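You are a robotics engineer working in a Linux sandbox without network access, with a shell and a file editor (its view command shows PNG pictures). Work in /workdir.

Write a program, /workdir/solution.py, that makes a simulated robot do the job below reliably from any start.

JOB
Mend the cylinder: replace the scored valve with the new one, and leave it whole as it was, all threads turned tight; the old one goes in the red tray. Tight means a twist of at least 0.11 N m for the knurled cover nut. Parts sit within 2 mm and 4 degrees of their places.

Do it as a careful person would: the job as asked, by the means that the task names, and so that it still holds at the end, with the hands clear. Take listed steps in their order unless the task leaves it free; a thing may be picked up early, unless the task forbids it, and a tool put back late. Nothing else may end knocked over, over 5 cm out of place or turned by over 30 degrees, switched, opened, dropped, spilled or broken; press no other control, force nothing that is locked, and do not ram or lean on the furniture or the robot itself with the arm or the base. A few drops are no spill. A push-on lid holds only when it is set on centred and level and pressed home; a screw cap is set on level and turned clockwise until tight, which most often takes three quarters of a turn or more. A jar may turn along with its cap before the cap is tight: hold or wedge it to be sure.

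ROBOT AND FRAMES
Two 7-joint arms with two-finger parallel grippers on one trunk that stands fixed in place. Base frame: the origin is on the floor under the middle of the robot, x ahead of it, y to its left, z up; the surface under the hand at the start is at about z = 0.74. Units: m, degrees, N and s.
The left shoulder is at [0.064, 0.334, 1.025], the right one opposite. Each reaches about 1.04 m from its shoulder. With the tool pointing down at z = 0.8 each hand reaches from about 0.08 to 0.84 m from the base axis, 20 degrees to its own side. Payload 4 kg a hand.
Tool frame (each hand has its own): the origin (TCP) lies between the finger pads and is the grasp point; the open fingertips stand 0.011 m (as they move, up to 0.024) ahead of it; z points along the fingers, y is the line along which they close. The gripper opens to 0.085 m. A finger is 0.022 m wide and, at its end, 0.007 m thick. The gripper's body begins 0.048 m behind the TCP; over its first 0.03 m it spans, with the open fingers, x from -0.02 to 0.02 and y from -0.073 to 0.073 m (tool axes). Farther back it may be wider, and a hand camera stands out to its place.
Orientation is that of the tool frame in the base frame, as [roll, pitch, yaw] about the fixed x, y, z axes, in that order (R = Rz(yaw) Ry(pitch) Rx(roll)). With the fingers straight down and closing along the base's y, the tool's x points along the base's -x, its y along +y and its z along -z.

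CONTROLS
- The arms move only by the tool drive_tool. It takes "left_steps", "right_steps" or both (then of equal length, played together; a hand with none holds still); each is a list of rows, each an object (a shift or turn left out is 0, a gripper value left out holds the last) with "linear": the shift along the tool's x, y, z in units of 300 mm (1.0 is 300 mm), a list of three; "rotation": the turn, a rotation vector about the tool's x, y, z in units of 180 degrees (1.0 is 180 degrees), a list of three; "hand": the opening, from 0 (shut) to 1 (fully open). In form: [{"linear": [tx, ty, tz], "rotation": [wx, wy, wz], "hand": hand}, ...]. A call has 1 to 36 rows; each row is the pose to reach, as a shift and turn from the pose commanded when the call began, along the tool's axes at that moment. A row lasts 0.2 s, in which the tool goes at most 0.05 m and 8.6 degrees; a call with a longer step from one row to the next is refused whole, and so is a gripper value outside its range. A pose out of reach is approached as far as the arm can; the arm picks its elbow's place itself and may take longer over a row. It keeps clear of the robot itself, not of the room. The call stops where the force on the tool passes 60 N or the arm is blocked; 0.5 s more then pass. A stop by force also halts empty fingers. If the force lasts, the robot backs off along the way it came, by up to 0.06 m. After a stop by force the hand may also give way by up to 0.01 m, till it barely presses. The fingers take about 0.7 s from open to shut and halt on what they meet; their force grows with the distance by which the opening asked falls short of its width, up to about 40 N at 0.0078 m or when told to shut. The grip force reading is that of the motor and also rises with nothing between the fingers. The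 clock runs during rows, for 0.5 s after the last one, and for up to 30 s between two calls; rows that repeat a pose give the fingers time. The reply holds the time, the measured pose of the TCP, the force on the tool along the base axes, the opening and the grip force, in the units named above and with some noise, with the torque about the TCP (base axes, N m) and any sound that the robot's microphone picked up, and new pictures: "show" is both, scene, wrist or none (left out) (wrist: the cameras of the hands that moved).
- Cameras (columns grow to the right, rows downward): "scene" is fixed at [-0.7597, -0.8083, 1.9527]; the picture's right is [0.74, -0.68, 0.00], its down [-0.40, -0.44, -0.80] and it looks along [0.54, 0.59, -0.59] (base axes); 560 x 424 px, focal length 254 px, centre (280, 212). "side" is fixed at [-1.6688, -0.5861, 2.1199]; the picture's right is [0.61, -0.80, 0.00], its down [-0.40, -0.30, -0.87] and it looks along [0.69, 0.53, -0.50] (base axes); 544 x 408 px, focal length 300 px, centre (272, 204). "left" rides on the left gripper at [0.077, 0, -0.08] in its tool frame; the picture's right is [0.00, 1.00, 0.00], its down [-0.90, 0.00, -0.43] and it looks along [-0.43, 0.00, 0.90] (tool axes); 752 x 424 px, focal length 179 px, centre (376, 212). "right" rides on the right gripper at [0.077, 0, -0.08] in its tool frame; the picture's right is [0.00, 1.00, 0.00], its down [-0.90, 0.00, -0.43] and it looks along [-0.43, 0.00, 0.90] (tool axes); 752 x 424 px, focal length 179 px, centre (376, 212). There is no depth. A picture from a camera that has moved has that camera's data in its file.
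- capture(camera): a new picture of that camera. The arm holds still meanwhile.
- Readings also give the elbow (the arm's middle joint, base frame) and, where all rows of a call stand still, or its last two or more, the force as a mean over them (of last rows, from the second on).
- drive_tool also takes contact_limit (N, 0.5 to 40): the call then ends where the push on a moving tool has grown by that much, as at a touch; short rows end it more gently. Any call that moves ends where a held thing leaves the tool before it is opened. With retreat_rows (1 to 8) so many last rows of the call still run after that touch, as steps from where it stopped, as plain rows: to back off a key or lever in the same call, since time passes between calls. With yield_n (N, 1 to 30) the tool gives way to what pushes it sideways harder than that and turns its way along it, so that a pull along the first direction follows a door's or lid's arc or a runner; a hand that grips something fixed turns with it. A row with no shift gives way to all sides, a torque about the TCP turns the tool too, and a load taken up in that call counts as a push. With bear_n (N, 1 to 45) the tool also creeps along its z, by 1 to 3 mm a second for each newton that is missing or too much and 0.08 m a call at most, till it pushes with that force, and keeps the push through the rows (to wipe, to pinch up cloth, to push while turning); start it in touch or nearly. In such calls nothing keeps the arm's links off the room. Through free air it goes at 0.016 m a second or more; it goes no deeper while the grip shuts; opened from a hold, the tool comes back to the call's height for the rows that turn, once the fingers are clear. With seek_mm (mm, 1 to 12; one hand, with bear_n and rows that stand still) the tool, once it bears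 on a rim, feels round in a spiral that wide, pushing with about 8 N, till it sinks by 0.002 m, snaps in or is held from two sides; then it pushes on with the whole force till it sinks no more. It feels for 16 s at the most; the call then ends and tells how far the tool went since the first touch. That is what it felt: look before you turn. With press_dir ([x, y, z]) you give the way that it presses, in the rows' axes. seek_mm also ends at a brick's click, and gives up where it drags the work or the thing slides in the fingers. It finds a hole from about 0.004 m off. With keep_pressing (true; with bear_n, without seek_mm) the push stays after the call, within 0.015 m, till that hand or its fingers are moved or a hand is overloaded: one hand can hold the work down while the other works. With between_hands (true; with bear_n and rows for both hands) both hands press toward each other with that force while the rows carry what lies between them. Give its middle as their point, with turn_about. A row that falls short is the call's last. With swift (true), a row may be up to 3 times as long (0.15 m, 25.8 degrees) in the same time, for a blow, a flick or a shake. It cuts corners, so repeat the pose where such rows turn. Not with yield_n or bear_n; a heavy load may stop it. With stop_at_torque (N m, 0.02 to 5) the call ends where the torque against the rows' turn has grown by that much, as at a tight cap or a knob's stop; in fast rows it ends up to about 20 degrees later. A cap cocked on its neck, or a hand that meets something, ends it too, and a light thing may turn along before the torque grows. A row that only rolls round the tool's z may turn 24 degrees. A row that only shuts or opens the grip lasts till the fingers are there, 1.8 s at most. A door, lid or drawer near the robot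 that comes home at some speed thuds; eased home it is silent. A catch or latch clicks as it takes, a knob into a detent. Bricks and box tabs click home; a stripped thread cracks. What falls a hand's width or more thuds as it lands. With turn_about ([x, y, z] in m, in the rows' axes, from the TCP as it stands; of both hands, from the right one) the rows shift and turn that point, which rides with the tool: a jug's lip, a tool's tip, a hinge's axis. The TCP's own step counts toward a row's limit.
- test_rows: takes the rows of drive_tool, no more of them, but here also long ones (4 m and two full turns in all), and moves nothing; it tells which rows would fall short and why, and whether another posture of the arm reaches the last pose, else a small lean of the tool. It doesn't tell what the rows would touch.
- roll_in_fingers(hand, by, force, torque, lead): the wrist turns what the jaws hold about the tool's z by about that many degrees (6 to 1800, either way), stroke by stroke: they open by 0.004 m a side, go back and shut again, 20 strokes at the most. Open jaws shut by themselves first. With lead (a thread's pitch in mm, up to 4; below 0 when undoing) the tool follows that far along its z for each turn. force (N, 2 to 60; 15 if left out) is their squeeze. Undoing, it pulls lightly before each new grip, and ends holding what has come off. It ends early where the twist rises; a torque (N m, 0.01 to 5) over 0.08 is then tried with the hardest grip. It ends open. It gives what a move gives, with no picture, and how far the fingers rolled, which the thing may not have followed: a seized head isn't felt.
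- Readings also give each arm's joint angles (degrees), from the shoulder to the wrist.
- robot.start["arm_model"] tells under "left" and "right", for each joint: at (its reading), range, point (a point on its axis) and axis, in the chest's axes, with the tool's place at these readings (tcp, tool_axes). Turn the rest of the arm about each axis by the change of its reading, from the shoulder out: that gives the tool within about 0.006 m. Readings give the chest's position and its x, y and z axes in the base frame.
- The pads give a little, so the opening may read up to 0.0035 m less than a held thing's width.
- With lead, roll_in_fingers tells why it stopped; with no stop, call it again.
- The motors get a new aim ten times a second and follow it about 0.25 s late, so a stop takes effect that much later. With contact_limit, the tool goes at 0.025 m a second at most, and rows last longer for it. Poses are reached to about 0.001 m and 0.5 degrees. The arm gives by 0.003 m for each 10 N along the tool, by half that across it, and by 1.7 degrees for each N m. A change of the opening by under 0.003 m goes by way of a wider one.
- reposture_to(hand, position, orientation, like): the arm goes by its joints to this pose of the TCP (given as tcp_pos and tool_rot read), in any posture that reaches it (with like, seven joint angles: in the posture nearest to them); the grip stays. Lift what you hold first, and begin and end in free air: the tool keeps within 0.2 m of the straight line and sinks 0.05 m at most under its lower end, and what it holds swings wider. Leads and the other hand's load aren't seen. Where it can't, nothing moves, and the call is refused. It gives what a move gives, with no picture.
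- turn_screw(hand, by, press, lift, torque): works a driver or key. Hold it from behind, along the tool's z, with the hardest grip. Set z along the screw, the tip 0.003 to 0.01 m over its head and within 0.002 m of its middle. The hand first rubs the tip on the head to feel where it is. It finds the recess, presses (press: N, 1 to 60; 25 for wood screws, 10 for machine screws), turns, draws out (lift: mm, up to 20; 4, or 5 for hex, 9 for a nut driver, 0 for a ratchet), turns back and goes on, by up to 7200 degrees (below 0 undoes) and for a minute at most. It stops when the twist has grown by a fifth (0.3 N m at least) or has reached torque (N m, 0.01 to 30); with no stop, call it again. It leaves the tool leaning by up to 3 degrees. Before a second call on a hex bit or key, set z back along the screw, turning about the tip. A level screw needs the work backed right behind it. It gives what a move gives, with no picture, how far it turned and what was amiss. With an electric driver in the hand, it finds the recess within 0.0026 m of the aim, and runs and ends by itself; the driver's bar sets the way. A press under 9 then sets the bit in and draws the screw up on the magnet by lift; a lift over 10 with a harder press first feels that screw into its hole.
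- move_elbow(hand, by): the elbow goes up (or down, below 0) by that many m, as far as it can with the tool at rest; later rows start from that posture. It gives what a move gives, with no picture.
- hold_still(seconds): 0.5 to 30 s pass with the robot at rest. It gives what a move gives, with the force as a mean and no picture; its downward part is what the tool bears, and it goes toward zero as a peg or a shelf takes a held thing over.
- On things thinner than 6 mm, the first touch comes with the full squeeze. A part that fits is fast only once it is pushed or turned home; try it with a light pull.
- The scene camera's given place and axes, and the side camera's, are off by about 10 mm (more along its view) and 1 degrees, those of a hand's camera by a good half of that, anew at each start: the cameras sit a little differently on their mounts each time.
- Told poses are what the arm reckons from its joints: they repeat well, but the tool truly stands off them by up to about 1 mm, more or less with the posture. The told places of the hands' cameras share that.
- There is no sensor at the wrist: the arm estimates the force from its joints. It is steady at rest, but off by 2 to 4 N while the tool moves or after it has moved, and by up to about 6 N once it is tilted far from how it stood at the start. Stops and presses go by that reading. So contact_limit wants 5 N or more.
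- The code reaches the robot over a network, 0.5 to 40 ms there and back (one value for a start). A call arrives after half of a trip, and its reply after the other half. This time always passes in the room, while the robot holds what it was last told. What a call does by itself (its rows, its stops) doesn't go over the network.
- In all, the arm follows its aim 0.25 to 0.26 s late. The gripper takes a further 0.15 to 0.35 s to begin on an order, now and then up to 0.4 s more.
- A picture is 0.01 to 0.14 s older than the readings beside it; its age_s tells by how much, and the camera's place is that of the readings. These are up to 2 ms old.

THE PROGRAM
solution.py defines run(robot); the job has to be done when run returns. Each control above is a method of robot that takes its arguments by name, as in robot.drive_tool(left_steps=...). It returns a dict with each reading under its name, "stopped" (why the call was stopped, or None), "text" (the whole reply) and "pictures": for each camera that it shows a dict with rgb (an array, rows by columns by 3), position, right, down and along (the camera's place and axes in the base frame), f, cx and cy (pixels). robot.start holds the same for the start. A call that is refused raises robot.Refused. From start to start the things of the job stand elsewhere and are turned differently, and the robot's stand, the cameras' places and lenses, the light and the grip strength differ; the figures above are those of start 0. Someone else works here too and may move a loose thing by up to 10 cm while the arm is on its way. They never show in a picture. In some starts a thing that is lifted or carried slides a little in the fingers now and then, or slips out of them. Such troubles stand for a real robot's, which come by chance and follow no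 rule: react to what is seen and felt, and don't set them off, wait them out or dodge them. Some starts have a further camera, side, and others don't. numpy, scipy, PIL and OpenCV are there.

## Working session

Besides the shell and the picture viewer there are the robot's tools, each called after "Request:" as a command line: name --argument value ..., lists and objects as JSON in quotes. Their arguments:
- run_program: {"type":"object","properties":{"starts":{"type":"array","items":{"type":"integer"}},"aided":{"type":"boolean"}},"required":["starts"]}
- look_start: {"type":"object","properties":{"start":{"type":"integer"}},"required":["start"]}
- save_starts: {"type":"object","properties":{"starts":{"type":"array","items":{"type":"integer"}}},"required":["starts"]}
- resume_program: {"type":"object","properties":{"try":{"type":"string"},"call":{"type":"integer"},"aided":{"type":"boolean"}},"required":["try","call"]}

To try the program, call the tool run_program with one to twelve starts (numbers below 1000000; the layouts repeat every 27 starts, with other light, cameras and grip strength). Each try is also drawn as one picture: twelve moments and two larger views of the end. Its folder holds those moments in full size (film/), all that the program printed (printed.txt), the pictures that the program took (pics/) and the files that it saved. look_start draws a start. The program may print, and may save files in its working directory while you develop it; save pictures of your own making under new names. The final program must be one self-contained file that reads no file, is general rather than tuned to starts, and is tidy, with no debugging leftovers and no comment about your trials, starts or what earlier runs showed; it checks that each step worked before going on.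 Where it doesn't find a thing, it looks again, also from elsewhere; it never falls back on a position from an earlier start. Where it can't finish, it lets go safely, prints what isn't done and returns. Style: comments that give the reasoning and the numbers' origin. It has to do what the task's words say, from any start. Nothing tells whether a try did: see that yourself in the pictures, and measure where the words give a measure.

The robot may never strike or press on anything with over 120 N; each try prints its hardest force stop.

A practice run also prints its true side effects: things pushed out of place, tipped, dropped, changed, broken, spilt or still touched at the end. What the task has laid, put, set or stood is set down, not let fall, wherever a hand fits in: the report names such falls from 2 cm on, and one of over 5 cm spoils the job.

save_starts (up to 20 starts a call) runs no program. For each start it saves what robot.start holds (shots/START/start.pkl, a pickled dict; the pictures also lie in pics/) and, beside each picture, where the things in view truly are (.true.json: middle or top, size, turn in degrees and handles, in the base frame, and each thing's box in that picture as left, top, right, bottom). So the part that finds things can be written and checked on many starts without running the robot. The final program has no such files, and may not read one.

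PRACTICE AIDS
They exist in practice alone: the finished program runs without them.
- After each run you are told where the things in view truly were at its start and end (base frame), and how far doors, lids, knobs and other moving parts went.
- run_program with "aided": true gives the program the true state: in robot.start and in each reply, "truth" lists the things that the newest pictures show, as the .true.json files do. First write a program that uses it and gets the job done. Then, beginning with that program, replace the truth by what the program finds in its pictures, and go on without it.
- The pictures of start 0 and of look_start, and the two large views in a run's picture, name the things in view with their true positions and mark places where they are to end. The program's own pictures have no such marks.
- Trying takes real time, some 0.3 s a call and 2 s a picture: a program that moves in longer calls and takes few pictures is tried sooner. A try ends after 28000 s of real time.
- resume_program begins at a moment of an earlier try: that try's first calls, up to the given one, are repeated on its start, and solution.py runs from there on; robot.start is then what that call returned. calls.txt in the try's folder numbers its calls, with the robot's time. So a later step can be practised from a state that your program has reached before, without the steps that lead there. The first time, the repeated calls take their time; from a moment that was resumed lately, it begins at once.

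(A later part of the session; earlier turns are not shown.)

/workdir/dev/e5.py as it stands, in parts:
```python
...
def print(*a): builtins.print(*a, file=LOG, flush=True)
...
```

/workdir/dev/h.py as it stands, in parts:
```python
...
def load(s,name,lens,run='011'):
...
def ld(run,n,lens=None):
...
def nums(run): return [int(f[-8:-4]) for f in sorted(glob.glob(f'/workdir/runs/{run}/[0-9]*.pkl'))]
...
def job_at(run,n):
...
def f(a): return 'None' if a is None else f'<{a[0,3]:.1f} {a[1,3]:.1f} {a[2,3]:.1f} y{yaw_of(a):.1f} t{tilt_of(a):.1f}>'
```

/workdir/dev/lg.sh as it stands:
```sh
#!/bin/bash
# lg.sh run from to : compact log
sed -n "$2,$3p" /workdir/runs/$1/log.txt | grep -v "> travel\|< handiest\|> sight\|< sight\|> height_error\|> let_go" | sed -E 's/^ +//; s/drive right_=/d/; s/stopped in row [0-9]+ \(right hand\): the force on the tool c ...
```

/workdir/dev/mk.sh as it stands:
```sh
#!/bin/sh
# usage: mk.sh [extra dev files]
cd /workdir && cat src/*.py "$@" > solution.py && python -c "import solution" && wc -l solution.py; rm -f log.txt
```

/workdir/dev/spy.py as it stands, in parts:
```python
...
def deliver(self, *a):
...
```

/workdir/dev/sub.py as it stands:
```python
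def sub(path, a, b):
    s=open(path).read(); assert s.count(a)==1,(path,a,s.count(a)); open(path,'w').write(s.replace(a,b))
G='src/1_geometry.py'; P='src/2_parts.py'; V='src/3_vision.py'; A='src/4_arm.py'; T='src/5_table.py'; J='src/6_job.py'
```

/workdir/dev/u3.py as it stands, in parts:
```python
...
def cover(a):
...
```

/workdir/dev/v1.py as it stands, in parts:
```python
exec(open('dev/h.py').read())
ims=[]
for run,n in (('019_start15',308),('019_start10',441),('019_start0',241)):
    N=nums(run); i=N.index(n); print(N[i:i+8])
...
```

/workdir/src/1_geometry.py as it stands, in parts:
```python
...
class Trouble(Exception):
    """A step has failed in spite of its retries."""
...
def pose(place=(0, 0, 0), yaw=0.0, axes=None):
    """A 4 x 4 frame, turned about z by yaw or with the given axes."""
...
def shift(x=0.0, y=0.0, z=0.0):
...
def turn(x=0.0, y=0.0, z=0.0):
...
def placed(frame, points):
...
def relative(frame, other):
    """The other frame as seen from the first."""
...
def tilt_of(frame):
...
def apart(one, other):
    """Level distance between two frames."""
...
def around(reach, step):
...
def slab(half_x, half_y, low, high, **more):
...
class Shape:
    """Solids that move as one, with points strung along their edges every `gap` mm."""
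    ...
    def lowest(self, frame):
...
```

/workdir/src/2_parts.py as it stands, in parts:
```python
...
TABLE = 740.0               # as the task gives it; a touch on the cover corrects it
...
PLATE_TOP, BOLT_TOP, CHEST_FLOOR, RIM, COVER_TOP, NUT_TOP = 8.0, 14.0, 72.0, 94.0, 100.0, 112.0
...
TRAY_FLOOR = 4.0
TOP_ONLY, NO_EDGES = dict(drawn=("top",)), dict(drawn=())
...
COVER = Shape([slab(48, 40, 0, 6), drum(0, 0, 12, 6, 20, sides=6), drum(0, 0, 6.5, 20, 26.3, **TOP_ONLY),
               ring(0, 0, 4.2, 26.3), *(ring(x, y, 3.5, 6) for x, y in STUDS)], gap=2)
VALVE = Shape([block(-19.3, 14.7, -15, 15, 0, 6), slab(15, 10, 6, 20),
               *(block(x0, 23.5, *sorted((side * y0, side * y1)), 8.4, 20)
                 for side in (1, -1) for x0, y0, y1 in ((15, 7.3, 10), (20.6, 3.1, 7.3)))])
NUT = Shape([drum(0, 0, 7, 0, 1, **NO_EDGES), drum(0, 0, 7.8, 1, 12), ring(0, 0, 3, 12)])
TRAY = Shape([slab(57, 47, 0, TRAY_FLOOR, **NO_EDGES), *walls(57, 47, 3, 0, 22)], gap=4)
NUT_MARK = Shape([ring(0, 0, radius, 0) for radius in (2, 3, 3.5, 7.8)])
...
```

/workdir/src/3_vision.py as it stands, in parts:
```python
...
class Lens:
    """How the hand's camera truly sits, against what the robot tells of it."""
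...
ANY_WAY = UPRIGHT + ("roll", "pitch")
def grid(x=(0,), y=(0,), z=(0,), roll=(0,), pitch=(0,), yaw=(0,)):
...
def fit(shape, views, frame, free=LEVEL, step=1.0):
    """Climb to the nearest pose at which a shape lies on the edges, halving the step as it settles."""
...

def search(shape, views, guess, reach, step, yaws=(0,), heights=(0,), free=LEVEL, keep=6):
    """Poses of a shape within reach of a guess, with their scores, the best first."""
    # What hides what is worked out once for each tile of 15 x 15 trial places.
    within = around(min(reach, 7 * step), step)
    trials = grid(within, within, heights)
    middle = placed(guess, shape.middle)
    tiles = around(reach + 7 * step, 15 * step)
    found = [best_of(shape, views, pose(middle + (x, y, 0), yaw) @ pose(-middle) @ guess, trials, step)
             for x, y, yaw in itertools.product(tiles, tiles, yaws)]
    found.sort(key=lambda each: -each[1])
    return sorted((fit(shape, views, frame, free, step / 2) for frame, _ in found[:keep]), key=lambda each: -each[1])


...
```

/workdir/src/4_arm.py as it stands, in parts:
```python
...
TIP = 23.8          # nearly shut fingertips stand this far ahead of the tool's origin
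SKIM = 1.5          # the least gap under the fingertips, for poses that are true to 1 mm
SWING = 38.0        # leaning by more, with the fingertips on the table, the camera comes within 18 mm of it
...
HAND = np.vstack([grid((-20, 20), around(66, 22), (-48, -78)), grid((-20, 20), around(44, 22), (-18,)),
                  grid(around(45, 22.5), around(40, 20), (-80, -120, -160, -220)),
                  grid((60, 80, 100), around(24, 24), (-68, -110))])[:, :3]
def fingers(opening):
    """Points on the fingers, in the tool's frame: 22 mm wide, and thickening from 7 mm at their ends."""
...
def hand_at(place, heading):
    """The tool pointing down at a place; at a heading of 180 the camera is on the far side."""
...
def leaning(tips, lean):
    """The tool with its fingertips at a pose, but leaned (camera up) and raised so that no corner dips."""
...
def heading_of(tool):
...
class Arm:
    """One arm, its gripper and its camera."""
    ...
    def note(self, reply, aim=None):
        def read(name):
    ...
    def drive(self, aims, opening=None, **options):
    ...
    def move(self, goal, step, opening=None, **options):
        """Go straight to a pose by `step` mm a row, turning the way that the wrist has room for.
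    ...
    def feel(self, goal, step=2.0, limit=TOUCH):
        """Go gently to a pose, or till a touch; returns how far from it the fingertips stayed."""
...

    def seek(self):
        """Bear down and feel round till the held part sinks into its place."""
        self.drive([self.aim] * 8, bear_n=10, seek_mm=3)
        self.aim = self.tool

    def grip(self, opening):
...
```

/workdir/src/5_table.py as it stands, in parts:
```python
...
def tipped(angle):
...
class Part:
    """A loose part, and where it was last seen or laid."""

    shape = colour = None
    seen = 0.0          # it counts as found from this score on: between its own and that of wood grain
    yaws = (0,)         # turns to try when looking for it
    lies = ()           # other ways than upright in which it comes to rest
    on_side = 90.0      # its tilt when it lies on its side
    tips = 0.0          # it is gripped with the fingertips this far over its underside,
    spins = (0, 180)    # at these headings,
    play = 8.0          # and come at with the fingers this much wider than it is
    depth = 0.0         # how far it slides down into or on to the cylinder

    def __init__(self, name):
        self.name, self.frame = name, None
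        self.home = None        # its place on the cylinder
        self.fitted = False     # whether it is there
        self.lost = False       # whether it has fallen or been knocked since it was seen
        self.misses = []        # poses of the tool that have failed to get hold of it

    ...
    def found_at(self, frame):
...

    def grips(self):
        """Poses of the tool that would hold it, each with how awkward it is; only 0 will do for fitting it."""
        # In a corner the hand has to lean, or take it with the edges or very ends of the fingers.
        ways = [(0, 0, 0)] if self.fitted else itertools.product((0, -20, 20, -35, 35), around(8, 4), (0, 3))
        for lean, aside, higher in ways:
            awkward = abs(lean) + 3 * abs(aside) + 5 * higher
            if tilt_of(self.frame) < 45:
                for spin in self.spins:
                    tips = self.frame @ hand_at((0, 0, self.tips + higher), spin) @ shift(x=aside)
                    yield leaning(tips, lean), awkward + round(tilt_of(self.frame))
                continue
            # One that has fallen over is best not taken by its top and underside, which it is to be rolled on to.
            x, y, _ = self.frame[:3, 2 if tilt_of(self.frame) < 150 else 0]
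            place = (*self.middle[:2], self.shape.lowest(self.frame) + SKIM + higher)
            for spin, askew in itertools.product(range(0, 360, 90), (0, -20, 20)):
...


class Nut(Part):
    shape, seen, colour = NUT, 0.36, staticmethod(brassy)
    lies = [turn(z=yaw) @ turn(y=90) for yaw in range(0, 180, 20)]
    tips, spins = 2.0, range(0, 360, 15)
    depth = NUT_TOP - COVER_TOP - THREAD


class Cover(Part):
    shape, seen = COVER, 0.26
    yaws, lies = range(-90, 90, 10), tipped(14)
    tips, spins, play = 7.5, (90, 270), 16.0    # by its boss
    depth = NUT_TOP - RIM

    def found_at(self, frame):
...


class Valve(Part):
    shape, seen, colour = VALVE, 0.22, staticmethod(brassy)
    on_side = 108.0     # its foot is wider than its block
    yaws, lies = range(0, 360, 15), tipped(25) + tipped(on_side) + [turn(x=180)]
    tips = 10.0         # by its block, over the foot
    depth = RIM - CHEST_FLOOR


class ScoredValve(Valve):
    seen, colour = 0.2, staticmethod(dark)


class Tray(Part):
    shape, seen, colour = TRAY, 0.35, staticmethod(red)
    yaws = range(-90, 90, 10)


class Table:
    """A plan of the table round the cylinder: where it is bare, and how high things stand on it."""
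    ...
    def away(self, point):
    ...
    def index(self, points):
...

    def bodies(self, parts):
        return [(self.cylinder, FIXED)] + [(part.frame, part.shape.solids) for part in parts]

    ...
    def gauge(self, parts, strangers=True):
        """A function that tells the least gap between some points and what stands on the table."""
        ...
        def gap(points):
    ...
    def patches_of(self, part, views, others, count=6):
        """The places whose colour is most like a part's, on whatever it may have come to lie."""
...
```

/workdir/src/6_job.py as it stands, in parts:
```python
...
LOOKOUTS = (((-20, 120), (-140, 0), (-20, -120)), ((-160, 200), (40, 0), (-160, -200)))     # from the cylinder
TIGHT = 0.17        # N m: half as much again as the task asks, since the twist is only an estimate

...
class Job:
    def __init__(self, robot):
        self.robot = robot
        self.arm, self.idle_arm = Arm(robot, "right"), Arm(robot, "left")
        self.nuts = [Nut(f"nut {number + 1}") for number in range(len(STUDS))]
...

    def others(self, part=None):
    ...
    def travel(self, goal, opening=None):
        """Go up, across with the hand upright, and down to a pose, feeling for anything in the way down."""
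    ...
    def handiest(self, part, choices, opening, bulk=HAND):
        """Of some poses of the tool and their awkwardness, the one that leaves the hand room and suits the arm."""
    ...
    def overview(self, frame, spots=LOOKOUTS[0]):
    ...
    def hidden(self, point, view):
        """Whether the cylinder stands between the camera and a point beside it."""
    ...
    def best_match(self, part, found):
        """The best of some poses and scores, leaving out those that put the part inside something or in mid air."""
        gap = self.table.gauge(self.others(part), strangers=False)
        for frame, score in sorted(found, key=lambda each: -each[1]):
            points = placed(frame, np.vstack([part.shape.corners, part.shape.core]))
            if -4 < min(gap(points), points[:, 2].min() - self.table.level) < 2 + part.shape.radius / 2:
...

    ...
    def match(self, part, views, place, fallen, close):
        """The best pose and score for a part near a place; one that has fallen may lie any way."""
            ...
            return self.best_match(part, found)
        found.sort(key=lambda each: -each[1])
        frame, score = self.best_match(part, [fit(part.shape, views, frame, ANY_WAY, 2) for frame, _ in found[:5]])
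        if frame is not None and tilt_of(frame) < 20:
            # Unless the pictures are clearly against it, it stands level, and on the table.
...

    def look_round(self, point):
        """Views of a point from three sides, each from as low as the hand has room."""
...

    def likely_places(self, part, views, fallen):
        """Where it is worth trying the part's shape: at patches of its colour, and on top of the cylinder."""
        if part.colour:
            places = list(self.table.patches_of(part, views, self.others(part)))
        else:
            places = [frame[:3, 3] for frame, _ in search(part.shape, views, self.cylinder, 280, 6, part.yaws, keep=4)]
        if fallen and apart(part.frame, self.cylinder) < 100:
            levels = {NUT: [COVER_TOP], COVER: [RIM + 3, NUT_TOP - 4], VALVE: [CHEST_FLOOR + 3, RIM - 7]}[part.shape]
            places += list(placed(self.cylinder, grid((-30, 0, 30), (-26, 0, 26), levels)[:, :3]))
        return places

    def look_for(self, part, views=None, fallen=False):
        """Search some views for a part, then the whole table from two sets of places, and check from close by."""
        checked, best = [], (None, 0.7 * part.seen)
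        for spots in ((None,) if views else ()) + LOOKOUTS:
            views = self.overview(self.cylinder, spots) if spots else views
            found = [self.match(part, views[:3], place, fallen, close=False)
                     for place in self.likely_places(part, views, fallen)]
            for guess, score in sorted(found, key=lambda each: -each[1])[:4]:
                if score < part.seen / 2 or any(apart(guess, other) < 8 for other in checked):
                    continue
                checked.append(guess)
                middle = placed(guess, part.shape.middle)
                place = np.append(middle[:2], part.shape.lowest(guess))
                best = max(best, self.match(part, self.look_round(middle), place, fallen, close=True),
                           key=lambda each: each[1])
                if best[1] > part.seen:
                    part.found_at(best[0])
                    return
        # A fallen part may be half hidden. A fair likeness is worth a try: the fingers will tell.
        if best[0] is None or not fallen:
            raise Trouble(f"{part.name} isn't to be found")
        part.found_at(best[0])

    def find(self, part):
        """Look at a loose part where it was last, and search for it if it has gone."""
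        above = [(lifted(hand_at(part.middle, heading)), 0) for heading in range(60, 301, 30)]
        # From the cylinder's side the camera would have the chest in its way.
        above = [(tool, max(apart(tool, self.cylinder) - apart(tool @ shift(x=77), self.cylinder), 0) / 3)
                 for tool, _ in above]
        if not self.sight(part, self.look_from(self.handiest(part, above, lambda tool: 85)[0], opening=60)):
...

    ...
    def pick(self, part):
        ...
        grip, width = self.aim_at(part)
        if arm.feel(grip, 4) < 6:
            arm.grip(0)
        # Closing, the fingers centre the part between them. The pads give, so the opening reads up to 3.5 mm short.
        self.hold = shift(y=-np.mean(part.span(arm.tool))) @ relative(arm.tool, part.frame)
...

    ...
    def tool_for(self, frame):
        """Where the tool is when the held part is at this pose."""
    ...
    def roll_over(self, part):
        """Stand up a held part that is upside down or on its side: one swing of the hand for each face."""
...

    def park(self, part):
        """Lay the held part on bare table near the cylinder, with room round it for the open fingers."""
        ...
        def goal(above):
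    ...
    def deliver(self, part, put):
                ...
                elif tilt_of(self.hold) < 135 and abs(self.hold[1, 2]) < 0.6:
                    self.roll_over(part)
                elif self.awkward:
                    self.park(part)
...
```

```bash
cd /workdir && python - <<'E'
exec(open('dev/sub.py').read())
# ---- vision
sub(V,'''def search(shape, views, guess''','''def ranked(found, spacing=0.0):
    """Some poses with their scores, the best first, less those within `spacing` of a better one."""
    kept = []
    for frame, score in sorted(found, key=lambda each: -each[1]):
        if frame is not None and not (spacing and any(apart(frame, other) < spacing for other, _ in kept)):
            kept.append((frame, score))
    return kept


def search(shape, views, guess''')
sub(V,'''    found.sort(key=lambda each: -each[1])
    return sorted((fit(shape, views, frame, free, step / 2) for frame, _ in found[:keep]), key=lambda each: -each[1])
''','''    return ranked(fit(shape, views, frame, free, step / 2) for frame, _ in ranked(found)[:keep])
''')
# ---- arm
sub(A,'''    def seek(self):''','''    def swing_to(self, goal):
        """Go to a pose by the joints, in the nearest posture; for turns that straight rows can't follow."""
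        angles = Rotation.from_matrix(goal[:3, :3]).as_euler("xyz", degrees=True)
        self.note(self.robot.reposture_to(hand=self.side, position=(goal[:3, 3] / 1000).tolist(),
                                          orientation=angles.tolist(), like=self.joints.tolist()))

    def seek(self):''')
# ---- parts
sub(T,'''    seen = 0.0          # it counts as found from this score on: between its own and that of wood grain
''','''    seen = 0.0          # the score that confirms it where it is expected: between its own and wood grain's
    sure = 0.0          # the score that ends a search for it: between its own and that of things like it
''')
sub(T,'''    on_side = 90.0      #''','''    perches = ()        # heights on the cylinder at which it comes to rest
    on_side = 90.0      #''')
sub(T,'''    shape, seen, colour = NUT, 0.36, staticmethod(brassy)
    lies = [turn(z=yaw) @ turn(y=90) for yaw in range(0, 180, 20)]
''','''    shape, seen, sure, colour = NUT, 0.36, 0.36, staticmethod(brassy)
    lies = [turn(z=yaw) @ turn(y=90) for yaw in range(0, 180, 20)]
    perches = (COVER_TOP,)
''')
sub(T,'''    shape, seen = COVER, 0.26
    yaws, lies = range(-90, 90, 10), tipped(14)
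''','''    shape, seen, sure = COVER, 0.26, 0.4       # the tray has nearly its outline
    yaws, lies = range(-90, 90, 10), tipped(14) + tipped(152) + [turn(x=180)]
    perches = (RIM + 3, NUT_TOP - 4)
''')
sub(T,'''    shape, seen, colour = VALVE, 0.22, staticmethod(brassy)
    on_side = 108.0     # its foot is wider than its block
    yaws, lies = range(0, 360, 15), tipped(25) + tipped(on_side) + [turn(x=180)]
''','''    shape, seen, sure, colour = VALVE, 0.22, 0.26, staticmethod(brassy)
    on_side = 108.0     # its foot is wider than its block
    yaws, lies = range(0, 360, 15), tipped(25) + tipped(65) + tipped(on_side) + tipped(145) + [turn(x=180)]
    perches = (CHEST_FLOOR + 3, RIM - 7)
''')
sub(T,'''    seen, colour = 0.2, staticmethod(dark)''','''    seen, sure, colour = 0.2, 0.33, staticmethod(dark)     # there is much dark ironwork about''')
sub(T,'''    shape, seen, colour = TRAY, 0.35, staticmethod(red)''','''    shape, seen, sure, colour = TRAY, 0.35, 0.35, staticmethod(red)''')
s=open(T).read()
a=s.index('    def grips(self):'); b=s.index('class Nut(Part)')
s=s[:a]+'''    def overlap(self, tool):
        """How far it reaches in between the fingers of a tool at this pose."""
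        return TIP - self.shape.lowest(relative(tool, self.frame))

    def grips(self):
        """Poses of the tool that would hold it, each with how awkward it is; only 0 will do for fitting it."""
        # In a corner the hand has to lean, or take it with the edges or the last 7 mm of the fingers.
        tilt, height = tilt_of(self.frame), np.ptp(placed(self.frame, self.shape.corners)[:, 2])
        ways = itertools.product((0, -20, 20, -35, 35), around(8, 4), (0, 3 if tilt < 45 else height - SKIM - 7))
        for lean, aside, higher in [(0, 0, 0)] if self.fitted else ways:
            awkward = abs(lean) + 3 * abs(aside) + 15 * (higher > 0)
            if tilt < 45:
                for spin in self.spins:
                    tips = self.frame @ hand_at((0, 0, self.tips + higher), spin) @ shift(x=aside)
                    yield leaning(tips, lean), awkward + round(tilt)
                continue
            # One that has fallen over is best not taken by its top and underside, which it is to be rolled on to.
            x, y, _ = self.frame[:3, 2 if tilt < 135 else 0]
            place = (*self.middle[:2], self.shape.lowest(self.frame) + SKIM + higher)
            for spin, askew in itertools.product(range(0, 360, 90), (0, -20, 20)):
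                tool = leaning(hand_at(place, np.degrees(np.arctan2(y, x)) + spin + askew) @ shift(x=aside), lean)
                by_ends, span = abs(tool[:3, 1] @ self.frame[:3, 2]), self.span(tool)
                if np.ptp(span) < WIDEST - 2:
                    yield tool @ shift(y=np.mean(span)), awkward + 10 + abs(askew) + 60 * by_ends


'''+s[b:]
open(T,'w').write(s)
sub(A,'''SKIM = 1.5 ''','''WIDEST = 85.0       # the gripper's full opening
SKIM = 1.5 ''')
# ---- job
s=open(J).read()
a=s.index('    def likely_places('); b=s.index('    def find(self, part)')
s=s[:a]+'''    def likely_places(self, part, views, fallen):
        """Where it is worth trying the part's shape: at patches of its colour, and on top of the cylinder."""
        if part.colour:
            places = list(self.table.patches_of(part, views, self.others(part)))
        else:
            # The cover has the wood's colour, but its plate shows from afar, lying flat or propped on its boss.
            found = search(part.shape, views, self.cylinder, 360, 6, part.yaws, (0, 20), keep=24)
            places = [np.append(frame[:2, 3], self.table.level) for frame, _ in ranked(found, 20)[:5]]
        if fallen and part.perches:
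            places += list(placed(self.cylinder, grid((-30, 0, 30), (-26, 0, 26), part.perches)[:, :3]))
        return places

    def candidates(self, part, views, fallen):
        """Poses and scores from close by of what is like a part, in some views and then from two sets of places."""
        checked = []
        for spots in ((None,) if views else ()) + LOOKOUTS:
            views = self.overview(self.cylinder, spots) if spots else views
            found = [self.match(part, views[:3], place, fallen, close=False)
                     for place in self.likely_places(part, views, fallen)]
            for guess, score in ranked(found, 8)[:3]:
                if score > part.seen / 2 and all(apart(guess, other) > 8 for other in checked):
                    checked.append(guess)
                    middle = placed(guess, part.shape.middle)
                    place = np.append(middle[:2], part.shape.lowest(guess))
                    yield self.match(part, self.look_round(middle), place, fallen, close=True)

    def look_for(self, part, views=None, fallen=False):
        """Search for a part till it is sure or there is nowhere else to look, and note its pose."""
        found = []
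        for frame, score in self.candidates(part, views, fallen):
            # A fallen part may be half hidden. A fair likeness is worth a try: the fingers will tell.
            if score > part.seen * (0.7 if fallen else 1):
                found.append((frame, score))
            if score > part.sure:
                break
        if found:
            part.found_at(ranked(found)[0][0])
        elif part.lies and not fallen:
            self.look_for(part, fallen=True)
        else:
            raise Trouble(f"{part.name} isn't to be found")

'''+s[b:]
open(J,'w').write(s)
sub(J,'''        for frame, score in sorted(found, key=lambda each: -each[1]):
            points''','''        for frame, score in ranked(found):
            points''')
sub(J,'''        found.sort(key=lambda each: -each[1])
        frame, score = self.best_match(part, [fit(part.shape, views, frame, ANY_WAY, 2) for frame, _ in found[:5]])
''','''        found = [fit(part.shape, views, frame, ANY_WAY, 2) for frame, _ in ranked(found)[:6]]
        frame, score = self.best_match(part, found)
''')
sub(J,'''        if arm.feel(grip, 4) < 6:
            arm.grip(0)
''','''        # In the chest a wall can stop the fingers early; 2 mm of a part are enough to fish it out by.
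        if arm.feel(grip, 4) < 6 or self.awkward and part.overlap(arm.tool) > 2:
            arm.grip(0)
''')
sub(J,'''    def park(self, part):''','''    def hand_over(self, cover):
        """Turn the held cover right side up. It won't stand on its edge, so the left hand rolls it in the air."""
        arm, helper, waiting = self.arm, self.helper, self.helper.aim
        # The left hand comes level, and pinches the last 18 mm of the plate; the right one's camera faces away.
        plate = pose(MEETING, 90)
        pinch = plate @ shift(x=30 + TIP) @ turn(y=-90) @ turn(z=90)
        tool = min((self.tool_for(plate @ flip @ shift(z=-3)) for flip in (turn(x=180), turn(y=180))),
                   key=lambda each: each[1, 0])
        helper.swing_to(pinch @ shift(z=-100))
        try:
            self.travel(tool)
            helper.drive([pinch @ shift(z=-back) for back in range(95, -1, -5)], 30, contact_limit=12)
            helper.grip(0)
            if 2 < helper.opening < 9:
                arm.grip(WIDEST)
                boss = hand_at(MEETING + (0, 0, cover.tips - 3 + TIP), heading_of(tool) + 30)
                arm.move(arm.aim @ shift(z=-70), 10)
                roll = np.copysign(np.linspace(8, 179.5, 22), -helper.joints[6])
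                helper.drive([helper.aim @ turn(z=angle) for angle in roll])
                arm.move(shift(z=40) @ boss, 10, opening=40)
                arm.feel(boss, 4)
                arm.grip(0)
                arm.load, self.hold = 21.0, relative(arm.tool, shift(z=-3) @ plate)
        finally:
            helper.grip(30)
            helper.drive([helper.aim @ shift(z=-back) for back in range(10, 101, 10)])
            helper.swing_to(waiting)
        self.park(cover)

    def park(self, part):''')
sub(J,'''                    self.roll_over(part)
''','''                    (self.hand_over if part is self.cover else self.roll_over)(part)
''')
sub(J,'''TIGHT = 0.17 ''','''MEETING = np.array([400.0, -260.0, TABLE + 220])    # both hands reach here, with their cameras over all else
TIGHT = 0.17 ''')
s=open(J).read().replace('idle_arm','helper'); open(J,'w').write(s)
E
grep -n "85" src/*.py
cat > dev/v2.py <<'E'
exec(open('dev/h.py').read())
from multiprocessing import Pool
def one(a):
    run,n,name=a; N=nums(run); i=N.index(n); j=job_at(run,n); part=getattr(j,name); part.lost=True
    V=[ld(run,k) for k in N[i:i+3]]; t=time.process_time()
    P=j.likely_places(part,V,True); t1=time.process_time()-t
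    F=ranked([j.match(part,V,p,True,False) for p in P],8)[:3]
    g=F[0][0]; m=placed(g,part.shape.middle); c=j.match(part,V,np.append(m[:2],part.shape.lowest(g)),True,True)
    out=f'{run} {n} {len(P)} {t1:.0f} {time.process_time()-t:.0f}s '+' '.join(f'{f(a)} {b:.2f}' for a,b in F+[c])
    part.frame=c[0]; part.fitted=False; G=list(part.grips()); t=time.process_time()
    if G:
        g,aw=j.handiest(part,G,lambda tool: np.ptp(part.span(tool))+part.play)
        out+=f'\n    grip {len(G)} {f(g)} aw {aw:.0f} w {np.ptp(part.span(g)):.1f} ov {part.overlap(g):.1f} gap {j.table.gauge(j.others(part))(placed(g,fingers(np.ptp(part.span(g))+part.play))):.1f} {time.process_time()-t:.0f}s'
    return out
cases=[('019_start0',241,'old'),('019_start15',308,'new'),('019_start21',479,'new'),('019_start10',398,'new'),('019_start10',505,'new'),('019_start9',321,'new'),('019_start1',522,'new'),('019_start1',277,'new'),('019_start11',176,'cover'),('019_start4',154,'cover'),('019_start6',159,'cover'),('019_start7',158,'cover'),('019_start8',147,'cover'),('019_start0',168,'cover'),('019_start9',624,'cover'),('019_start3',157,'cover'),('019_start1',146,'cover')]
cv2.setNumThreads(1)
with Pool(8) as p:
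    for o in p.map(one,cases,1): print(o)
E
nproc; OMP_NUM_THREADS=1 OPENBLAS_NUM_THREADS=1 python dev/v2.py
```

```text
src/3_vision.py:54:        tip, gap = 24 - 13 * (opening / 85) ** 2.5, opening / 2
src/4_arm.py:6:WIDEST = 85.0       # the gripper's full opening
src/4_arm.py:79:            rows[0]["hand"] = min(opening / 85, 1)
src/6_job.py:187:            while gap(placed(tool, np.vstack([HAND, fingers(85), fingers(0)]))) < (50 if self.arm.load else 25):
src/6_job.py:189:            views.append(self.look_from(tool, opening=85))
src/6_job.py:240:        if not self.sight(part, self.look_from(self.handiest(part, above, lambda tool: 85)[0], opening=60)):
src/6_job.py:320:        return self.handiest(part, choices, lambda tool: 85, sweep)[0] @ shift(z=TIP)
2
Still running in the background as job /tmp/bash_jobs.1000/d77a0fb1ce83 (pid 7022).
```

```bash
tail -n +9 /tmp/bash_jobs.1000/d77a0fb1ce83/stdout; cat /tmp/bash_jobs.1000/d77a0fb1ce83/stderr
```

```text
019_start0 241 24 0 127s <539.5 -180.4 746.8 y7.1 t25.0> 0.34 <545.9 -462.4 840.4 y93.4 t145.0> 0.32 <548.8 -499.6 825.7 y-0.0 t108.0> 0.26 <535.5 -161.6 765.9 y-179.3 t149.5> 0.35
    grip 600 <533.5 -166.7 768.7 y90.7 t180.0> aw 10 w 42.9 ov 28.7 gap 2.0 1s
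019_start15 308 23 0 116s <547.7 -464.2 833.2 y-84.8 t180.0> 0.50 <518.8 -459.2 825.5 y88.3 t108.0> 0.24 <535.9 -455.6 828.2 y-86.1 t25.0> 0.24 <547.8 -463.6 833.0 y-85.2 t176.9> 0.52
    grip 600 <539.3 -464.6 852.9 y-15.2 t160.0> aw 68 w 32.2 ov 8.5 gap 1.9 1s
019_start21 479 21 0 101s <553.5 -466.4 833.4 y93.4 t180.0> 0.43 <569.2 -456.4 860.5 y-2.0 t108.0> 0.24 <580.4 -454.2 823.8 y-92.5 t108.0> 0.23 <553.7 -471.2 832.5 y-87.7 t174.7> 0.44
    grip 600 <553.4 -468.6 851.3 y2.3 t180.0> aw 30 w 34.5 ov 7.0 gap 4.7 0s
019_start10 398 23 0 110s <551.1 -469.1 836.0 y-73.3 t65.0> 0.25 <557.2 -450.3 836.1 y-179.0 t180.0> 0.25 <532.8 -524.7 841.6 y-90.0 t180.0> 0.23 <547.5 -461.9 836.0 y-144.0 t88.7> 0.48
    grip 600 <551.4 -471.2 873.1 y-73.8 t180.0> aw 25 w 29.9 ov 7.0 gap 15.1 0s
019_start10 505 23 0 99s <547.5 -457.6 838.9 y105.5 t108.0> 0.38 <551.1 -470.4 840.8 y-77.9 t65.0> 0.26 <545.4 -447.9 845.8 y104.7 t145.0> 0.24 <548.7 -462.4 836.1 y-93.4 t89.2> 0.49
    grip 600 <551.5 -472.0 872.4 y-73.8 t180.0> aw 25 w 30.0 ov 7.0 gap 14.4 0s
019_start9 321 24 0 118s <557.6 -457.0 835.3 y-147.1 t180.0> 0.38 <557.7 -491.2 825.8 y-177.5 t25.0> 0.24 <538.6 -452.8 834.5 y-85.8 t180.0> 0.23 <556.8 -457.7 837.2 y-149.2 t171.1> 0.45
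    grip 600 <550.7 -461.3 860.1 y30.8 t160.0> aw 52 w 29.8 ov 5.2 gap 3.7 0s
019_start1 522 24 0 107s <596.2 -525.4 819.7 y-91.7 t25.0> 0.30 <576.9 -515.3 825.5 y-95.2 t108.0> 0.25 <595.4 -517.2 839.2 y-95.4 t145.0> 0.24 <593.5 -522.1 821.2 y-93.3 t20.1> 0.52
    grip 100 <600.1 -516.5 854.1 y-93.3 t159.9> aw 32 w 20.0 ov 10.0 gap 3.0 0s
019_start1 277 22 0 99s <599.0 -505.3 812.2 y-91.0 t0.0> 0.51 <627.6 -520.0 869.2 y-177.5 t108.0> 0.25 <608.5 -532.0 841.5 y93.9 t145.0> 0.23 <599.0 -505.3 812.3 y-90.8 t0.0> 0.51
    grip 100 <599.0 -505.3 846.1 y-90.8 t180.0> aw 0 w 20.0 ov 10.0 gap 5.4 0s
019_start11 176 23 28 100s <671.3 -530.1 763.1 y-10.1 t180.0> 0.48 <471.4 -809.2 764.5 y8.8 t180.0> 0.40 <168.3 -473.4 762.8 y-89.3 t152.0> 0.33 <664.4 -520.6 763.3 y78.8 t173.6> 0.47
    grip 238 <700.2 -527.4 785.5 y-101.2 t180.0> aw 32 w 8.0 ov 7.0 gap 17.6 0s
019_start4 154 23 28 97s <384.8 -513.4 766.8 y66.0 t180.0> 0.63 <504.3 -599.5 771.3 y92.3 t152.0> 0.33 <159.0 -442.4 766.4 y-175.8 t152.0> 0.31 <384.9 -513.4 767.1 y65.8 t179.1> 0.63
    grip 208 <385.0 -513.2 766.0 y-114.2 t180.0> aw 10 w 80.0 ov 25.8 gap 7.3 0s
019_start6 159 23 29 96s <554.3 -649.5 768.0 y2.4 t180.0> 0.59 <639.8 -606.2 771.3 y103.7 t152.0> 0.34 <231.7 -444.5 773.5 y-88.9 t152.0> 0.29 <553.9 -649.6 767.9 y2.9 t176.2> 0.62
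    grip 218 <554.7 -649.5 788.4 y2.9 t180.0> aw 26 w 80.1 ov 7.0 gap 2.0 0s
019_start7 158 23 28 91s <332.3 -455.2 765.5 y-44.4 t180.0> 0.63 <342.3 -465.8 764.6 y-44.0 t180.0> 0.39 <470.9 -584.0 750.8 y-31.4 t0.0> 0.28 <332.0 -455.4 765.2 y-44.4 t179.1> 0.64
    grip 210 <331.9 -455.4 764.1 y-44.4 t180.0> aw 11 w 80.1 ov 25.6 gap 28.8 0s
019_start8 147 23 27 97s <487.4 -445.2 767.0 y77.1 t180.0> 0.67 <273.1 -417.6 771.4 y89.5 t152.0> 0.32 <273.2 -438.4 771.1 y90.3 t152.0> 0.32 <487.4 -445.2 767.0 y77.1 t179.8> 0.67
    grip 212 <487.4 -445.2 766.0 y-102.9 t180.0> aw 10 w 80.0 ov 25.0 gap 16.6 0s
019_start0 168 21 28 92s <531.5 -153.8 764.6 y0.1 t152.0> 0.33 <172.7 -430.1 766.3 y-88.1 t152.0> 0.32 <540.4 -481.8 842.1 y-89.4 t14.0> 0.32 <524.7 -148.9 775.8 y88.9 t145.2> 0.33
    grip 480 <524.8 -141.4 768.7 y88.9 t180.0> aw 10 w 80.0 ov 58.2 gap 2.0 1s
019_start9 624 23 28 97s <449.8 -571.7 749.5 y-100.3 t0.0> 0.49 <170.9 -439.1 765.8 y-89.4 t152.0> 0.31 <546.2 -624.9 750.1 y0.1 t14.0> 0.30 <449.6 -570.4 746.2 y79.1 t7.0> 0.59
    grip 100 <437.4 -572.1 779.8 y-13.3 t159.7> aw 39 w 96.0 ov 15.0 gap 15.7 0s
019_start3 157 23 27 97s <541.1 -463.5 852.3 y-88.4 t0.0> 0.58 <430.8 -457.9 762.8 y3.3 t180.0> 0.38 <440.2 -465.5 769.3 y-87.2 t180.0> 0.38 <541.1 -463.5 852.3 y-88.4 t0.0> 0.58
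    grip 100 <541.1 -463.5 883.6 y1.6 t180.0> aw 0 w 20.8 ov 18.8 gap 13.9 0s
019_start1 146 23 30 99s <599.1 -519.8 834.6 y-89.7 t0.0> 0.53 <456.7 -553.4 763.2 y-79.4 t180.0> 0.45 <491.8 -546.8 764.3 y-79.7 t180.0> 0.41 <599.1 -519.8 834.6 y-89.7 t0.0> 0.53
    grip 100 <599.1 -519.8 865.9 y0.3 t180.0> aw 0 w 20.8 ov 18.8 gap 9.7 0s
```

```bash
cd /workdir && python - <<'E'
exec(open('dev/sub.py').read())
sub(P,'TRAY = Shape([slab(57, 47, 0, TRAY_FLOOR, **NO_EDGES),','TRAY = Shape([slab(57, 47, -10, TRAY_FLOOR, **NO_EDGES),')
sub(T,'COVER, 0.26, 0.4       #','COVER, 0.26, 0.5       #')
sub(T,'''    depth = 0.0         #''','''    bite = 7.0          # the least that it has to reach in between them
    depth = 0.0         #''')
sub(T,'''    depth = NUT_TOP - RIM
''','''    bite = 20.0         # upside down it is taken across its plate, and wide open the fingers are 11 mm shorter
    depth = NUT_TOP - RIM
''')
sub(T,'''        # In a corner the hand has to lean, or take it with the edges or the last 7 mm of the fingers.
        tilt, height = tilt_of(self.frame), np.ptp(placed(self.frame, self.shape.corners)[:, 2])
        ways = itertools.product((0, -20, 20, -35, 35), around(8, 4), (0, 3 if tilt < 45 else height - SKIM - 7))
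''','''        # In a corner the hand has to lean, or take it with the edges or very ends of the fingers.
        tilt, height = tilt_of(self.frame), np.ptp(placed(self.frame, self.shape.corners)[:, 2])
        highest = 3 if tilt < 45 else max(height - SKIM - self.bite, 3)
        ways = itertools.product((0, -20, 20, -35, 35), around(8, 4), (0, highest))
''')
sub(T,'''    def bodies(self, parts):''','''    def was_taken(self, place):
        """Whether some strange thing has been seen standing at a place."""
        return self.bare.flat[self.away(place).argmin()] < 0.3

    def bodies(self, parts):''')
sub(J,'''        checked = []
        for spots in ((None,) if views else ()) + LOOKOUTS:
            views = self.overview(self.cylinder, spots) if spots else views
            found = [self.match(part, views[:3], place, fallen, close=False)
                     for place in self.likely_places(part, views, fallen)]
''','''        def likeness(views, place, close):
            frame, score = self.match(part, views, place, fallen, close)
            # What was there before the part fell is more likely to be something else.
            return frame, score * (0.7 if fallen and self.table.was_taken(place) else 1)

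        checked = []
        for spots in ((None,) if views else ()) + LOOKOUTS:
            views = self.overview(self.cylinder, spots) if spots else views
            found = [likeness(views[:3], place, close=False) for place in self.likely_places(part, views, fallen)]
''')
sub(J,'yield self.match(part, self.look_round(middle), place, fallen, close=True)','yield likeness(self.look_round(middle), place, close=True)')
sub(J,'''            while gap(placed(tool, np.vstack([HAND, fingers(85), fingers(0)]))) < (50 if self.arm.load else 25):''','''            while gap(placed(tool, np.vstack([HAND, fingers(WIDEST), fingers(0)]))) < (50 if self.arm.load else 25):''')
s=open(J).read().replace('opening=85','opening=WIDEST').replace('lambda tool: 85','lambda tool: WIDEST'); open(J,'w').write(s)
sub(A,'opening / 85, 1','opening / WIDEST, 1')
E
cat > dev/resume.py <<'E'

# ---- resuming (development only)
import glob
def _arm_init(self, robot, side):
    self.robot, self.side, self.load = robot, side, None
    self.note(robot.start); self.lens = Lens(None)
Arm.__init__ = _arm_init
def restore(job, run, n):
    d = f'/workdir/runs/{run}/'
    st = pickle.load(open([f for f in sorted(glob.glob(d + 'state*.st')) if int(f[-7:-3]) <= n][-1], 'rb'))
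    cap = pickle.load(open(d + f'{n:04d}.pkl', 'rb'))
    L = job.arm.lens; L.error, L.zoom, L.mount = st['lens']; C = job.cylinder = st['cyl']
    t = job.table = Table.__new__(Table); t.cylinder, t.level = C, C[2, 3]
    across = around(420, t.CELL); t.cells = C[:3, 3] + grid(across, across)[:, :3].reshape(len(across), -1, 3)
    t.bare, t.wood = st['bare'].astype(float), st['wood']
    for p in [*job.nuts, job.cover, job.tray, job.old, job.new]:
        vars(p).update(st['parts'][p.name]); p.frame, p.fitted = cap['parts'][p.name]
    job.hold = cap['hold']
E
cat > dev/r1.py <<'E'
def steps(job):
    def go():
        restore(job, '019_start8', 147); job.cover.lost = True
        job.deliver(job.cover, job.park); job.deliver(job.cover, job.seat)
    return [('go', go)]
Job.steps = steps
E
dev/mk.sh dev/spy.py dev/resume.py dev/r1.py; sed -n 140,148p runs/019_start8/calls.txt
```

```text
1467 solution.py
140 1080.8 s drive_tool
141 1082.0 s drive_tool
142 1083.9 s drive_tool
143 1085.1 s drive_tool
144 1088.2 s drive_tool
145 1089.4 s drive_tool
146 1090.5 s drive_tool
147 1090.5 s capture
148 1093.7 s drive_tool
```

Request:
resume_program --try "019_start8" --call 146 --aided true

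```text
start 8: the program ran to its end; ended at 3653 s after 1215 calls; force stops 0; side effects: chest cover on the floor; picture: runs/020_start8/film.png
truly, at the start (base frame, m): new valve middle [0.644, -0.336, 0.75], turned -136.0 degrees; steam chest cover middle [0.65, -0.47, 0.847], turned -90.0 degrees; knurled cover nut middle [0.617, -0.428, 0.846], turned -90.0 degrees; knurled cover nut middle [0.684, -0.428, 0.846], turned -90.0 degrees; knurled cover nut middle [0.617, -0.511, 0.846], turned -90.0 degrees; knurled cover nut middle [0.684, -0.511, 0.846], turned -90.0 degrees; worn tray top [0.645, -0.645, 0.744], turned -90.0 degrees; red tray middle [0.645, -0.645, 0.751], turned -90.0 degrees; ashpan middle [0.631, -0.104, 0.766], turned -90.0 degrees
truly, at the end (base frame, m): new valve middle [0.644, -0.336, 0.75], turned -136.0 degrees; steam chest cover middle [0.367, -0.135, 0.013], turned 60.0 degrees; knurled cover nut middle [0.512, -0.404, 0.746], turned -58.0 degrees; knurled cover nut middle [0.554, -0.374, 0.746], turned -67.0 degrees; knurled cover nut middle [0.554, -0.566, 0.746], turned -68.0 degrees; knurled cover nut middle [0.523, -0.514, 0.746], turned -53.0 degrees; worn tray top [0.61, -0.65, 0.744], turned -90.0 degrees; copper fire ring middle [0.783, -0.1, 0.752], turned -90.0 degrees; ashpan middle [0.631, -0.104, 0.766], turned -90.0 degrees; steel fire arch middle [0.766, 0.078, 0.763], turned 0.0 degrees; grate leaflet middle [0.985, 0.1, 0.873], turned -90.0 degrees; damper middle [0.761, 0.172, 0.754], turned -90.0 degrees; firebar middle [0.574, 0.3, 0.761], turned -90.0 degrees; firebar middle [0.596, 0.3, 0.761], turned -90.0 degrees; firebar middle [0.618, 0.3, 0.761], turned -90.0 degrees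; firebar middle [0.64, 0.3, 0.761], turned -90.0 degrees
The cover has slipped from the fingers.
The cover has slipped from the fingers.
Stopped: the cover can't be brought to its place. Not done: go.
```

```bash
cd /workdir; n=$(grep -n "> hand_over" runs/020_start8/log.txt | head -1 | cut -d: -f1); grep -n "> hand_over\|> recover" runs/020_start8/log.txt | head -5; dev/lg.sh 020_start8 $((n-6)) $((n+32)) 260
```

```text
2:  > recover the cover
98:  > hand_over the cover
105:  > recover the cover
202:  > hand_over the cover
227:  > recover the cover
#31 d3 [487.4,-445.6,789.8] [180,0.1,77.2] F [0.2,1.1,-2.3] Mz 0.17 w 85.1 0 j -12.2 80.5 E 299 -440 T steam [487,-446,753] -103 180
< aim_at = [<487.1 -445.4 765.6 y77.2 t180> 80.00]
#32 d9 contac=8 [486.8,-445.4,765.6] [180,0.1,77.2] F [0.9,-0.8,-2] Mz 0.21 w 85.1 0 j -11.2 79.7 E 315 -444 T steam [487,-446,753] -103 180
#33 d1 [487.1,-445.1,765.9] [-179.9,-0.2,77.3] F [0.5,0,-2.8] Mz 0.12 w 79.5 43.4 j -11.6 80 E 315 -444 T steam [487,-446,753] -103 180
#34 d9 contac=20 [486.6,-445.2,789.2] [-179.8,-0.2,77.3] F [0.7,-0.2,-7.6] Mz -0.12 w 79.5 43.3 j -12.7 80.6 E 300 -443 T steam [487,-446,776] -103 180
> hand_over the cover
#35 repos positi=[0.4,-0.10619999999999999,0.96] orient=[-90,-1.2722218725854067e-14,180] like=[18,4.9,5.5,91.4,-0.5,83.6,167.4] [486.6,-445.2,789.1] [-179.8,-0.2,77.3] F [0.7,-1,-7.8] Mz -0.17 w 79.5 43.7 j -12.7 80.6 E 300 -443 T steam [487,-446,776] -103 18
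#36 d8 [487,-444.9,964.9] [179.7,-0.2,77.3] F [-1.2,0.7,-2] Mz -0.09 w 0 35.4 j -17.6 85.5 E 204 -412 stopped in row 8 (right hand): the held thing left the tool; the commanded pose is now the measured one T steam [476,-441,753] -108 180
#37 drive left_s=1 [487,-445,964.5] [179.8,-0.2,77.3] F [-0.9,0.8,-2.1] Mz -0.08 w 0 35.8 j -17.6 85.5 E 204 -412 T steam [476,-441,753] -108 180
#38 drive left_s=10 [487,-444.9,964.5] [179.8,-0.2,77.3] F [-0.6,0.8,-3.3] Mz -0.11 w 0 35.7 j -17.6 85.5 E 204 -412 T steam [476,-441,753] -108 180
#39 repos positi=[0.4001,0.2497,1.1002] orient=[-180,0.1000000000000065,-179.9] like=[-38.5,85,-67.9,124.3,109,-21.2,80.1] [487.1,-445,964.5] [179.8,-0.2,77.3] F [0.1,0.7,-2.8] Mz -0.16 w 0 35.4 j -17.6 85.5 E 204 -412 T steam [476,-441,753] -108 180
> recover the cover
#40 d3 [487.1,-444.9,964.5] [179.8,-0.2,77.3] F [0.1,0.2,-2.9] Mz -0.15 w 0 35.3 j -17.6 85.5 E 204 -412 T steam [476,-441,753] -108 180
> look_round [487,-445.2,834]
> look_from <462.3 -441.7 904 y90 t180>
#41 d4 [461.9,-441.8,962.3] [-180,0.2,89.8] F [0.3,-0.8,-3.1] Mz -0.02 w 85.1 0 j -20.6 97.3 E 185 -411 T steam [476,-441,753] -108 180
#42 d3 contac=8 [462.1,-441.7,962.3] [-180,0.2,89.8] F [0.5,-0.4,-3.2] Mz -0.02 w 85.1 0 j -20.6 97.3 E 185 -411 T steam [476,-441,753] -108 180
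#43 d4 [462.3,-441.9,903.7] [-179.8,-0.2,90.3] F [1.2,-0.2,-2.6] Mz 0.05 w 85.1 0 j -19.6 96 E 215 -426 T steam [476,-441,753] -108 180
#44 capture T steam [476,-441,753] -108 180
< look_from = V
> look_from <462.3 -441.7 904 y-0 t180>
#45 d13 [462.4,-441.7,905.1] [-179.8,-0.2,0.1] F [1,-0.8,-2.3] Mz -0.08 w 85.1 0 j 2.6 17.6 E 223 -375 T steam [476,-441,753] -108 180
#46 d3 [462.2,-441.7,904] [-179.8,-0.2,0.1] F [0.8,1.2,-2.8] Mz 0.03 w 85.1 0.1 j 2.6 17.6 E 224 -377 T steam [476,-441,753] -108 180
#47 capture T steam [476,-441,753] -108 180
< look_from = V
> look_from <462.3 -441.7 904 y-90 t180>
#48 d13 [462.4,-442,905.3] [180,0.2,-89.8] F [0.7,-0.9,-4.7] Mz -0.12 w 85.1 0 j 25 -61 E 240 -329 T steam [476,-441,753] -108 180
#49 d3 [462.9,-442.3,903.9] [179.7,-0.1,-90.3] F [0.5,0.5,-2.1] Mz 0 w 85.1 0.1 j 25.2 -61.9 E 241 -327 T steam [476,-441,753] -108 180
#50 d3 contac=8 [462.4,-441.3,903.7] [179.7,-0.1,-90.3] F [0.5,1.6,-2] Mz -0.02 w 85.1 0.1 j 25.2 -62 E 241 -328 T steam [476,-441,753] -108 180
#51 capture T steam [476,-441,753] -108 180
< look_from = V
< look_round = [V V V]
> look_for the cover [V V V]
> candidates the cover [V V V] True
```

```bash
cd /workdir && dev/lg.sh 020_start8 199 227 400 | sed 's/Mz [^ ]* //; s/ j [^ ]* [^ ]* E [^ ]* [^ ]*//' | cut -c1-250; grep -h -A3 "> aim_at the cover" runs/019_start10/log.txt | tail -1 | cut -c1-100; n=$(grep -n "> park the cover" runs/019_start10/log.txt | head -1 | cut -d: -f1);  dev/lg.sh 019_start10 $((n-3)) $((n+3)) 120
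```

```text
#72 d9 contac=8 [475.9,-440.3,765.9] [-179.9,-0.2,71.7] F [-0.3,0.4,-1.9] w 85.1 0 T steam [476,-441,753] -108 180
#73 d1 [475.8,-440.4,765.3] [180,-0.2,71.7] F [-0.4,-1,-3.3] w 79.5 43.7 T steam [476,-441,753] -108 180
#74 d8 contac=20 [476.1,-441.3,789.6] [180,-0.2,71.7] F [-0.1,1.1,-6.7] w 79.5 43.1 T steam [476,-442,777] -108 180
> hand_over the cover
#75 repos positi=[0.4,-0.10619999999999999,0.96] orient=[-90,-1.2722218725854067e-14,180] like=[-45.7,18,-78.1,89.8,17.7,86.3,146.9] [476,-441.2,789.4] [-179.9,-0.2,71.7] F [-0.7,0.4,-6.2] w 79.5 43.2 T steam [476,-442,777] -108 180
#76 d8 [476.4,-440.2,961] [-179.9,-0.1,71.7] F [-0.1,-0.1,-8.6] w 79.9 44.1 T steam [476,-441,945] -108 180
#77 d22 [400.2,-259.3,961.5] [179.7,-0.1,-90] F [-1.2,0.3,-7.4] w 79.9 43.1 T steam [400,-259,946] 90 180
#78 d3 contac=8 [400.1,-259.2,961.1] [180,-0.5,-90] F [0.2,1.4,-6.9] w 79.9 44.1 T steam [400,-260,945] 90 179
#79 d3 [400.1,-259.3,961.1] [180,-0.5,-90] F [0.3,1.7,-6.9] w 79.9 43.8 T steam [400,-260,945] 90 179
#80 d3 contac=8 [399.9,-260.7,961.7] [180,-0.5,-90] F [1,1,-7.1] w 79.9 43.5 T steam [400,-261,946] 90 179
#81 drive left_s=20 contac=12 [399.9,-260.7,961.7] [180,-0.5,-90] F [0.3,0,-8] w 79.9 43.5 T steam [400,-261,946] 90 179
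#82 drive left_s=1 [400.2,-260.4,963.9] [-179.9,0.2,-90.1] F [-2.7,-0.5,-0.9] w 79.9 44.2 T steam [400,-260,948] 90 180
#83 d1 [399.6,-260.7,966.4] [-179.8,0.3,-90.1] F [-0.1,-0.2,-2.1] w 85.1 0.1 T steam [399,-261,949] 90 179
#84 d10 [400.7,-260.3,1031.7] [179.8,0,-90] F [0.1,-0.4,-2.8] w 85.1 0 T steam [400,-261,949] 90 179
#85 drive left_s=22 [400.7,-260.3,1031.6] [179.8,0,-90] F [0.5,-1.3,-3.5] w 85.1 0 stopped in row 18 (left hand): the held thing left the tool; the commanded pose is now the measured one T knurled [512,-404,746] -58 0
#86 d6 [400.2,-260.1,1028.1] [-179.8,0.1,-60.3] F [-0.6,-0.8,-1.8] w 40 0.1 T knurled [512,-404,746] -58 0
#87 d12 contac=8 [400.1,-260.1,988.3] [-179.8,0.1,-60.3] F [0.4,-0.2,-2.4] w 40 0 T knurled [512,-404,746] -58 0
#88 d1 [399.8,-260,988.4] [179.7,0.1,-60.3] F [-0.7,0.4,-4] w 0 35.3 T knurled [512,-404,746] -58 0
#89 drive left_s=1 [399.8,-260,988.4] [179.7,0.1,-60.3] F [-1.1,0.4,-3.9] w 0 34.7 T knurled [512,-404,746] -58 0
#90 drive left_s=10 [399.8,-260,988.4] [179.7,0.1,-60.3] F [-1.5,0.9,-4] w 0 35.4 T knurled [512,-404,746] -58 0
#91 repos positi=[0.4007,0.2498,1.1003] orient=[-179.9,0.2000000000000003,-179.8] like=[-25.2,101.1,-84.1,120.3,7.5,-5.6,54.5] [399.8,-260,988.4] [179.7,0.1,-60.3] F [-0.1,0.6,-4] w 0 35.5 T knurled [512,-404,746] -58 0
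> park the cover
> best_way_down the cover [[414.4,-468.8,740.2]]
< best_way_down = <414.2 -468.7 771.6 y-90.3 t179.7>
#92 d9 [413.9,-468.7,986.9] [179.7,-0.2,-90.2] F [0.2,1.3,-3.4] w 0 35.3 T knurled [512,-404,746] -58 0
> recover the cover
     #137 drive right_=6 t 1074.9 [453.6, -566.1, 905.4] [-180.0, 0.3, 90.4] F [-1.6, -0.4, 1.0] Mz 
#141 d9 contac=8 [550.3,-470.5,865.2] [179.9,-0.1,-0.1] F [-0.2,0.2,0.1] Mz -0.13 w 36.9 0 j -2.1 14.7 E 302 -410 T stea
#142 d1 [550.4,-470.5,865.4] [179.9,-0.2,-0.1] F [-0.2,-0.1,0.3] Mz -0.27 w 23.9 36.8 j -2.1 14.7 E 302 -410 T steam [55
#143 d8 contac=20 [550.3,-470.4,889.3] [179.9,-0.2,-0.1] F [-1.1,0.2,-3.2] Mz -0.17 w 23.9 36.9 j -2.1 14.8 E 291 -407 T
> park the cover
> best_way_down the cover [[386.1,-341.9,740.2]]
< best_way_down = <386.4 -341.8 771.4 y14.9 t179.8>
```

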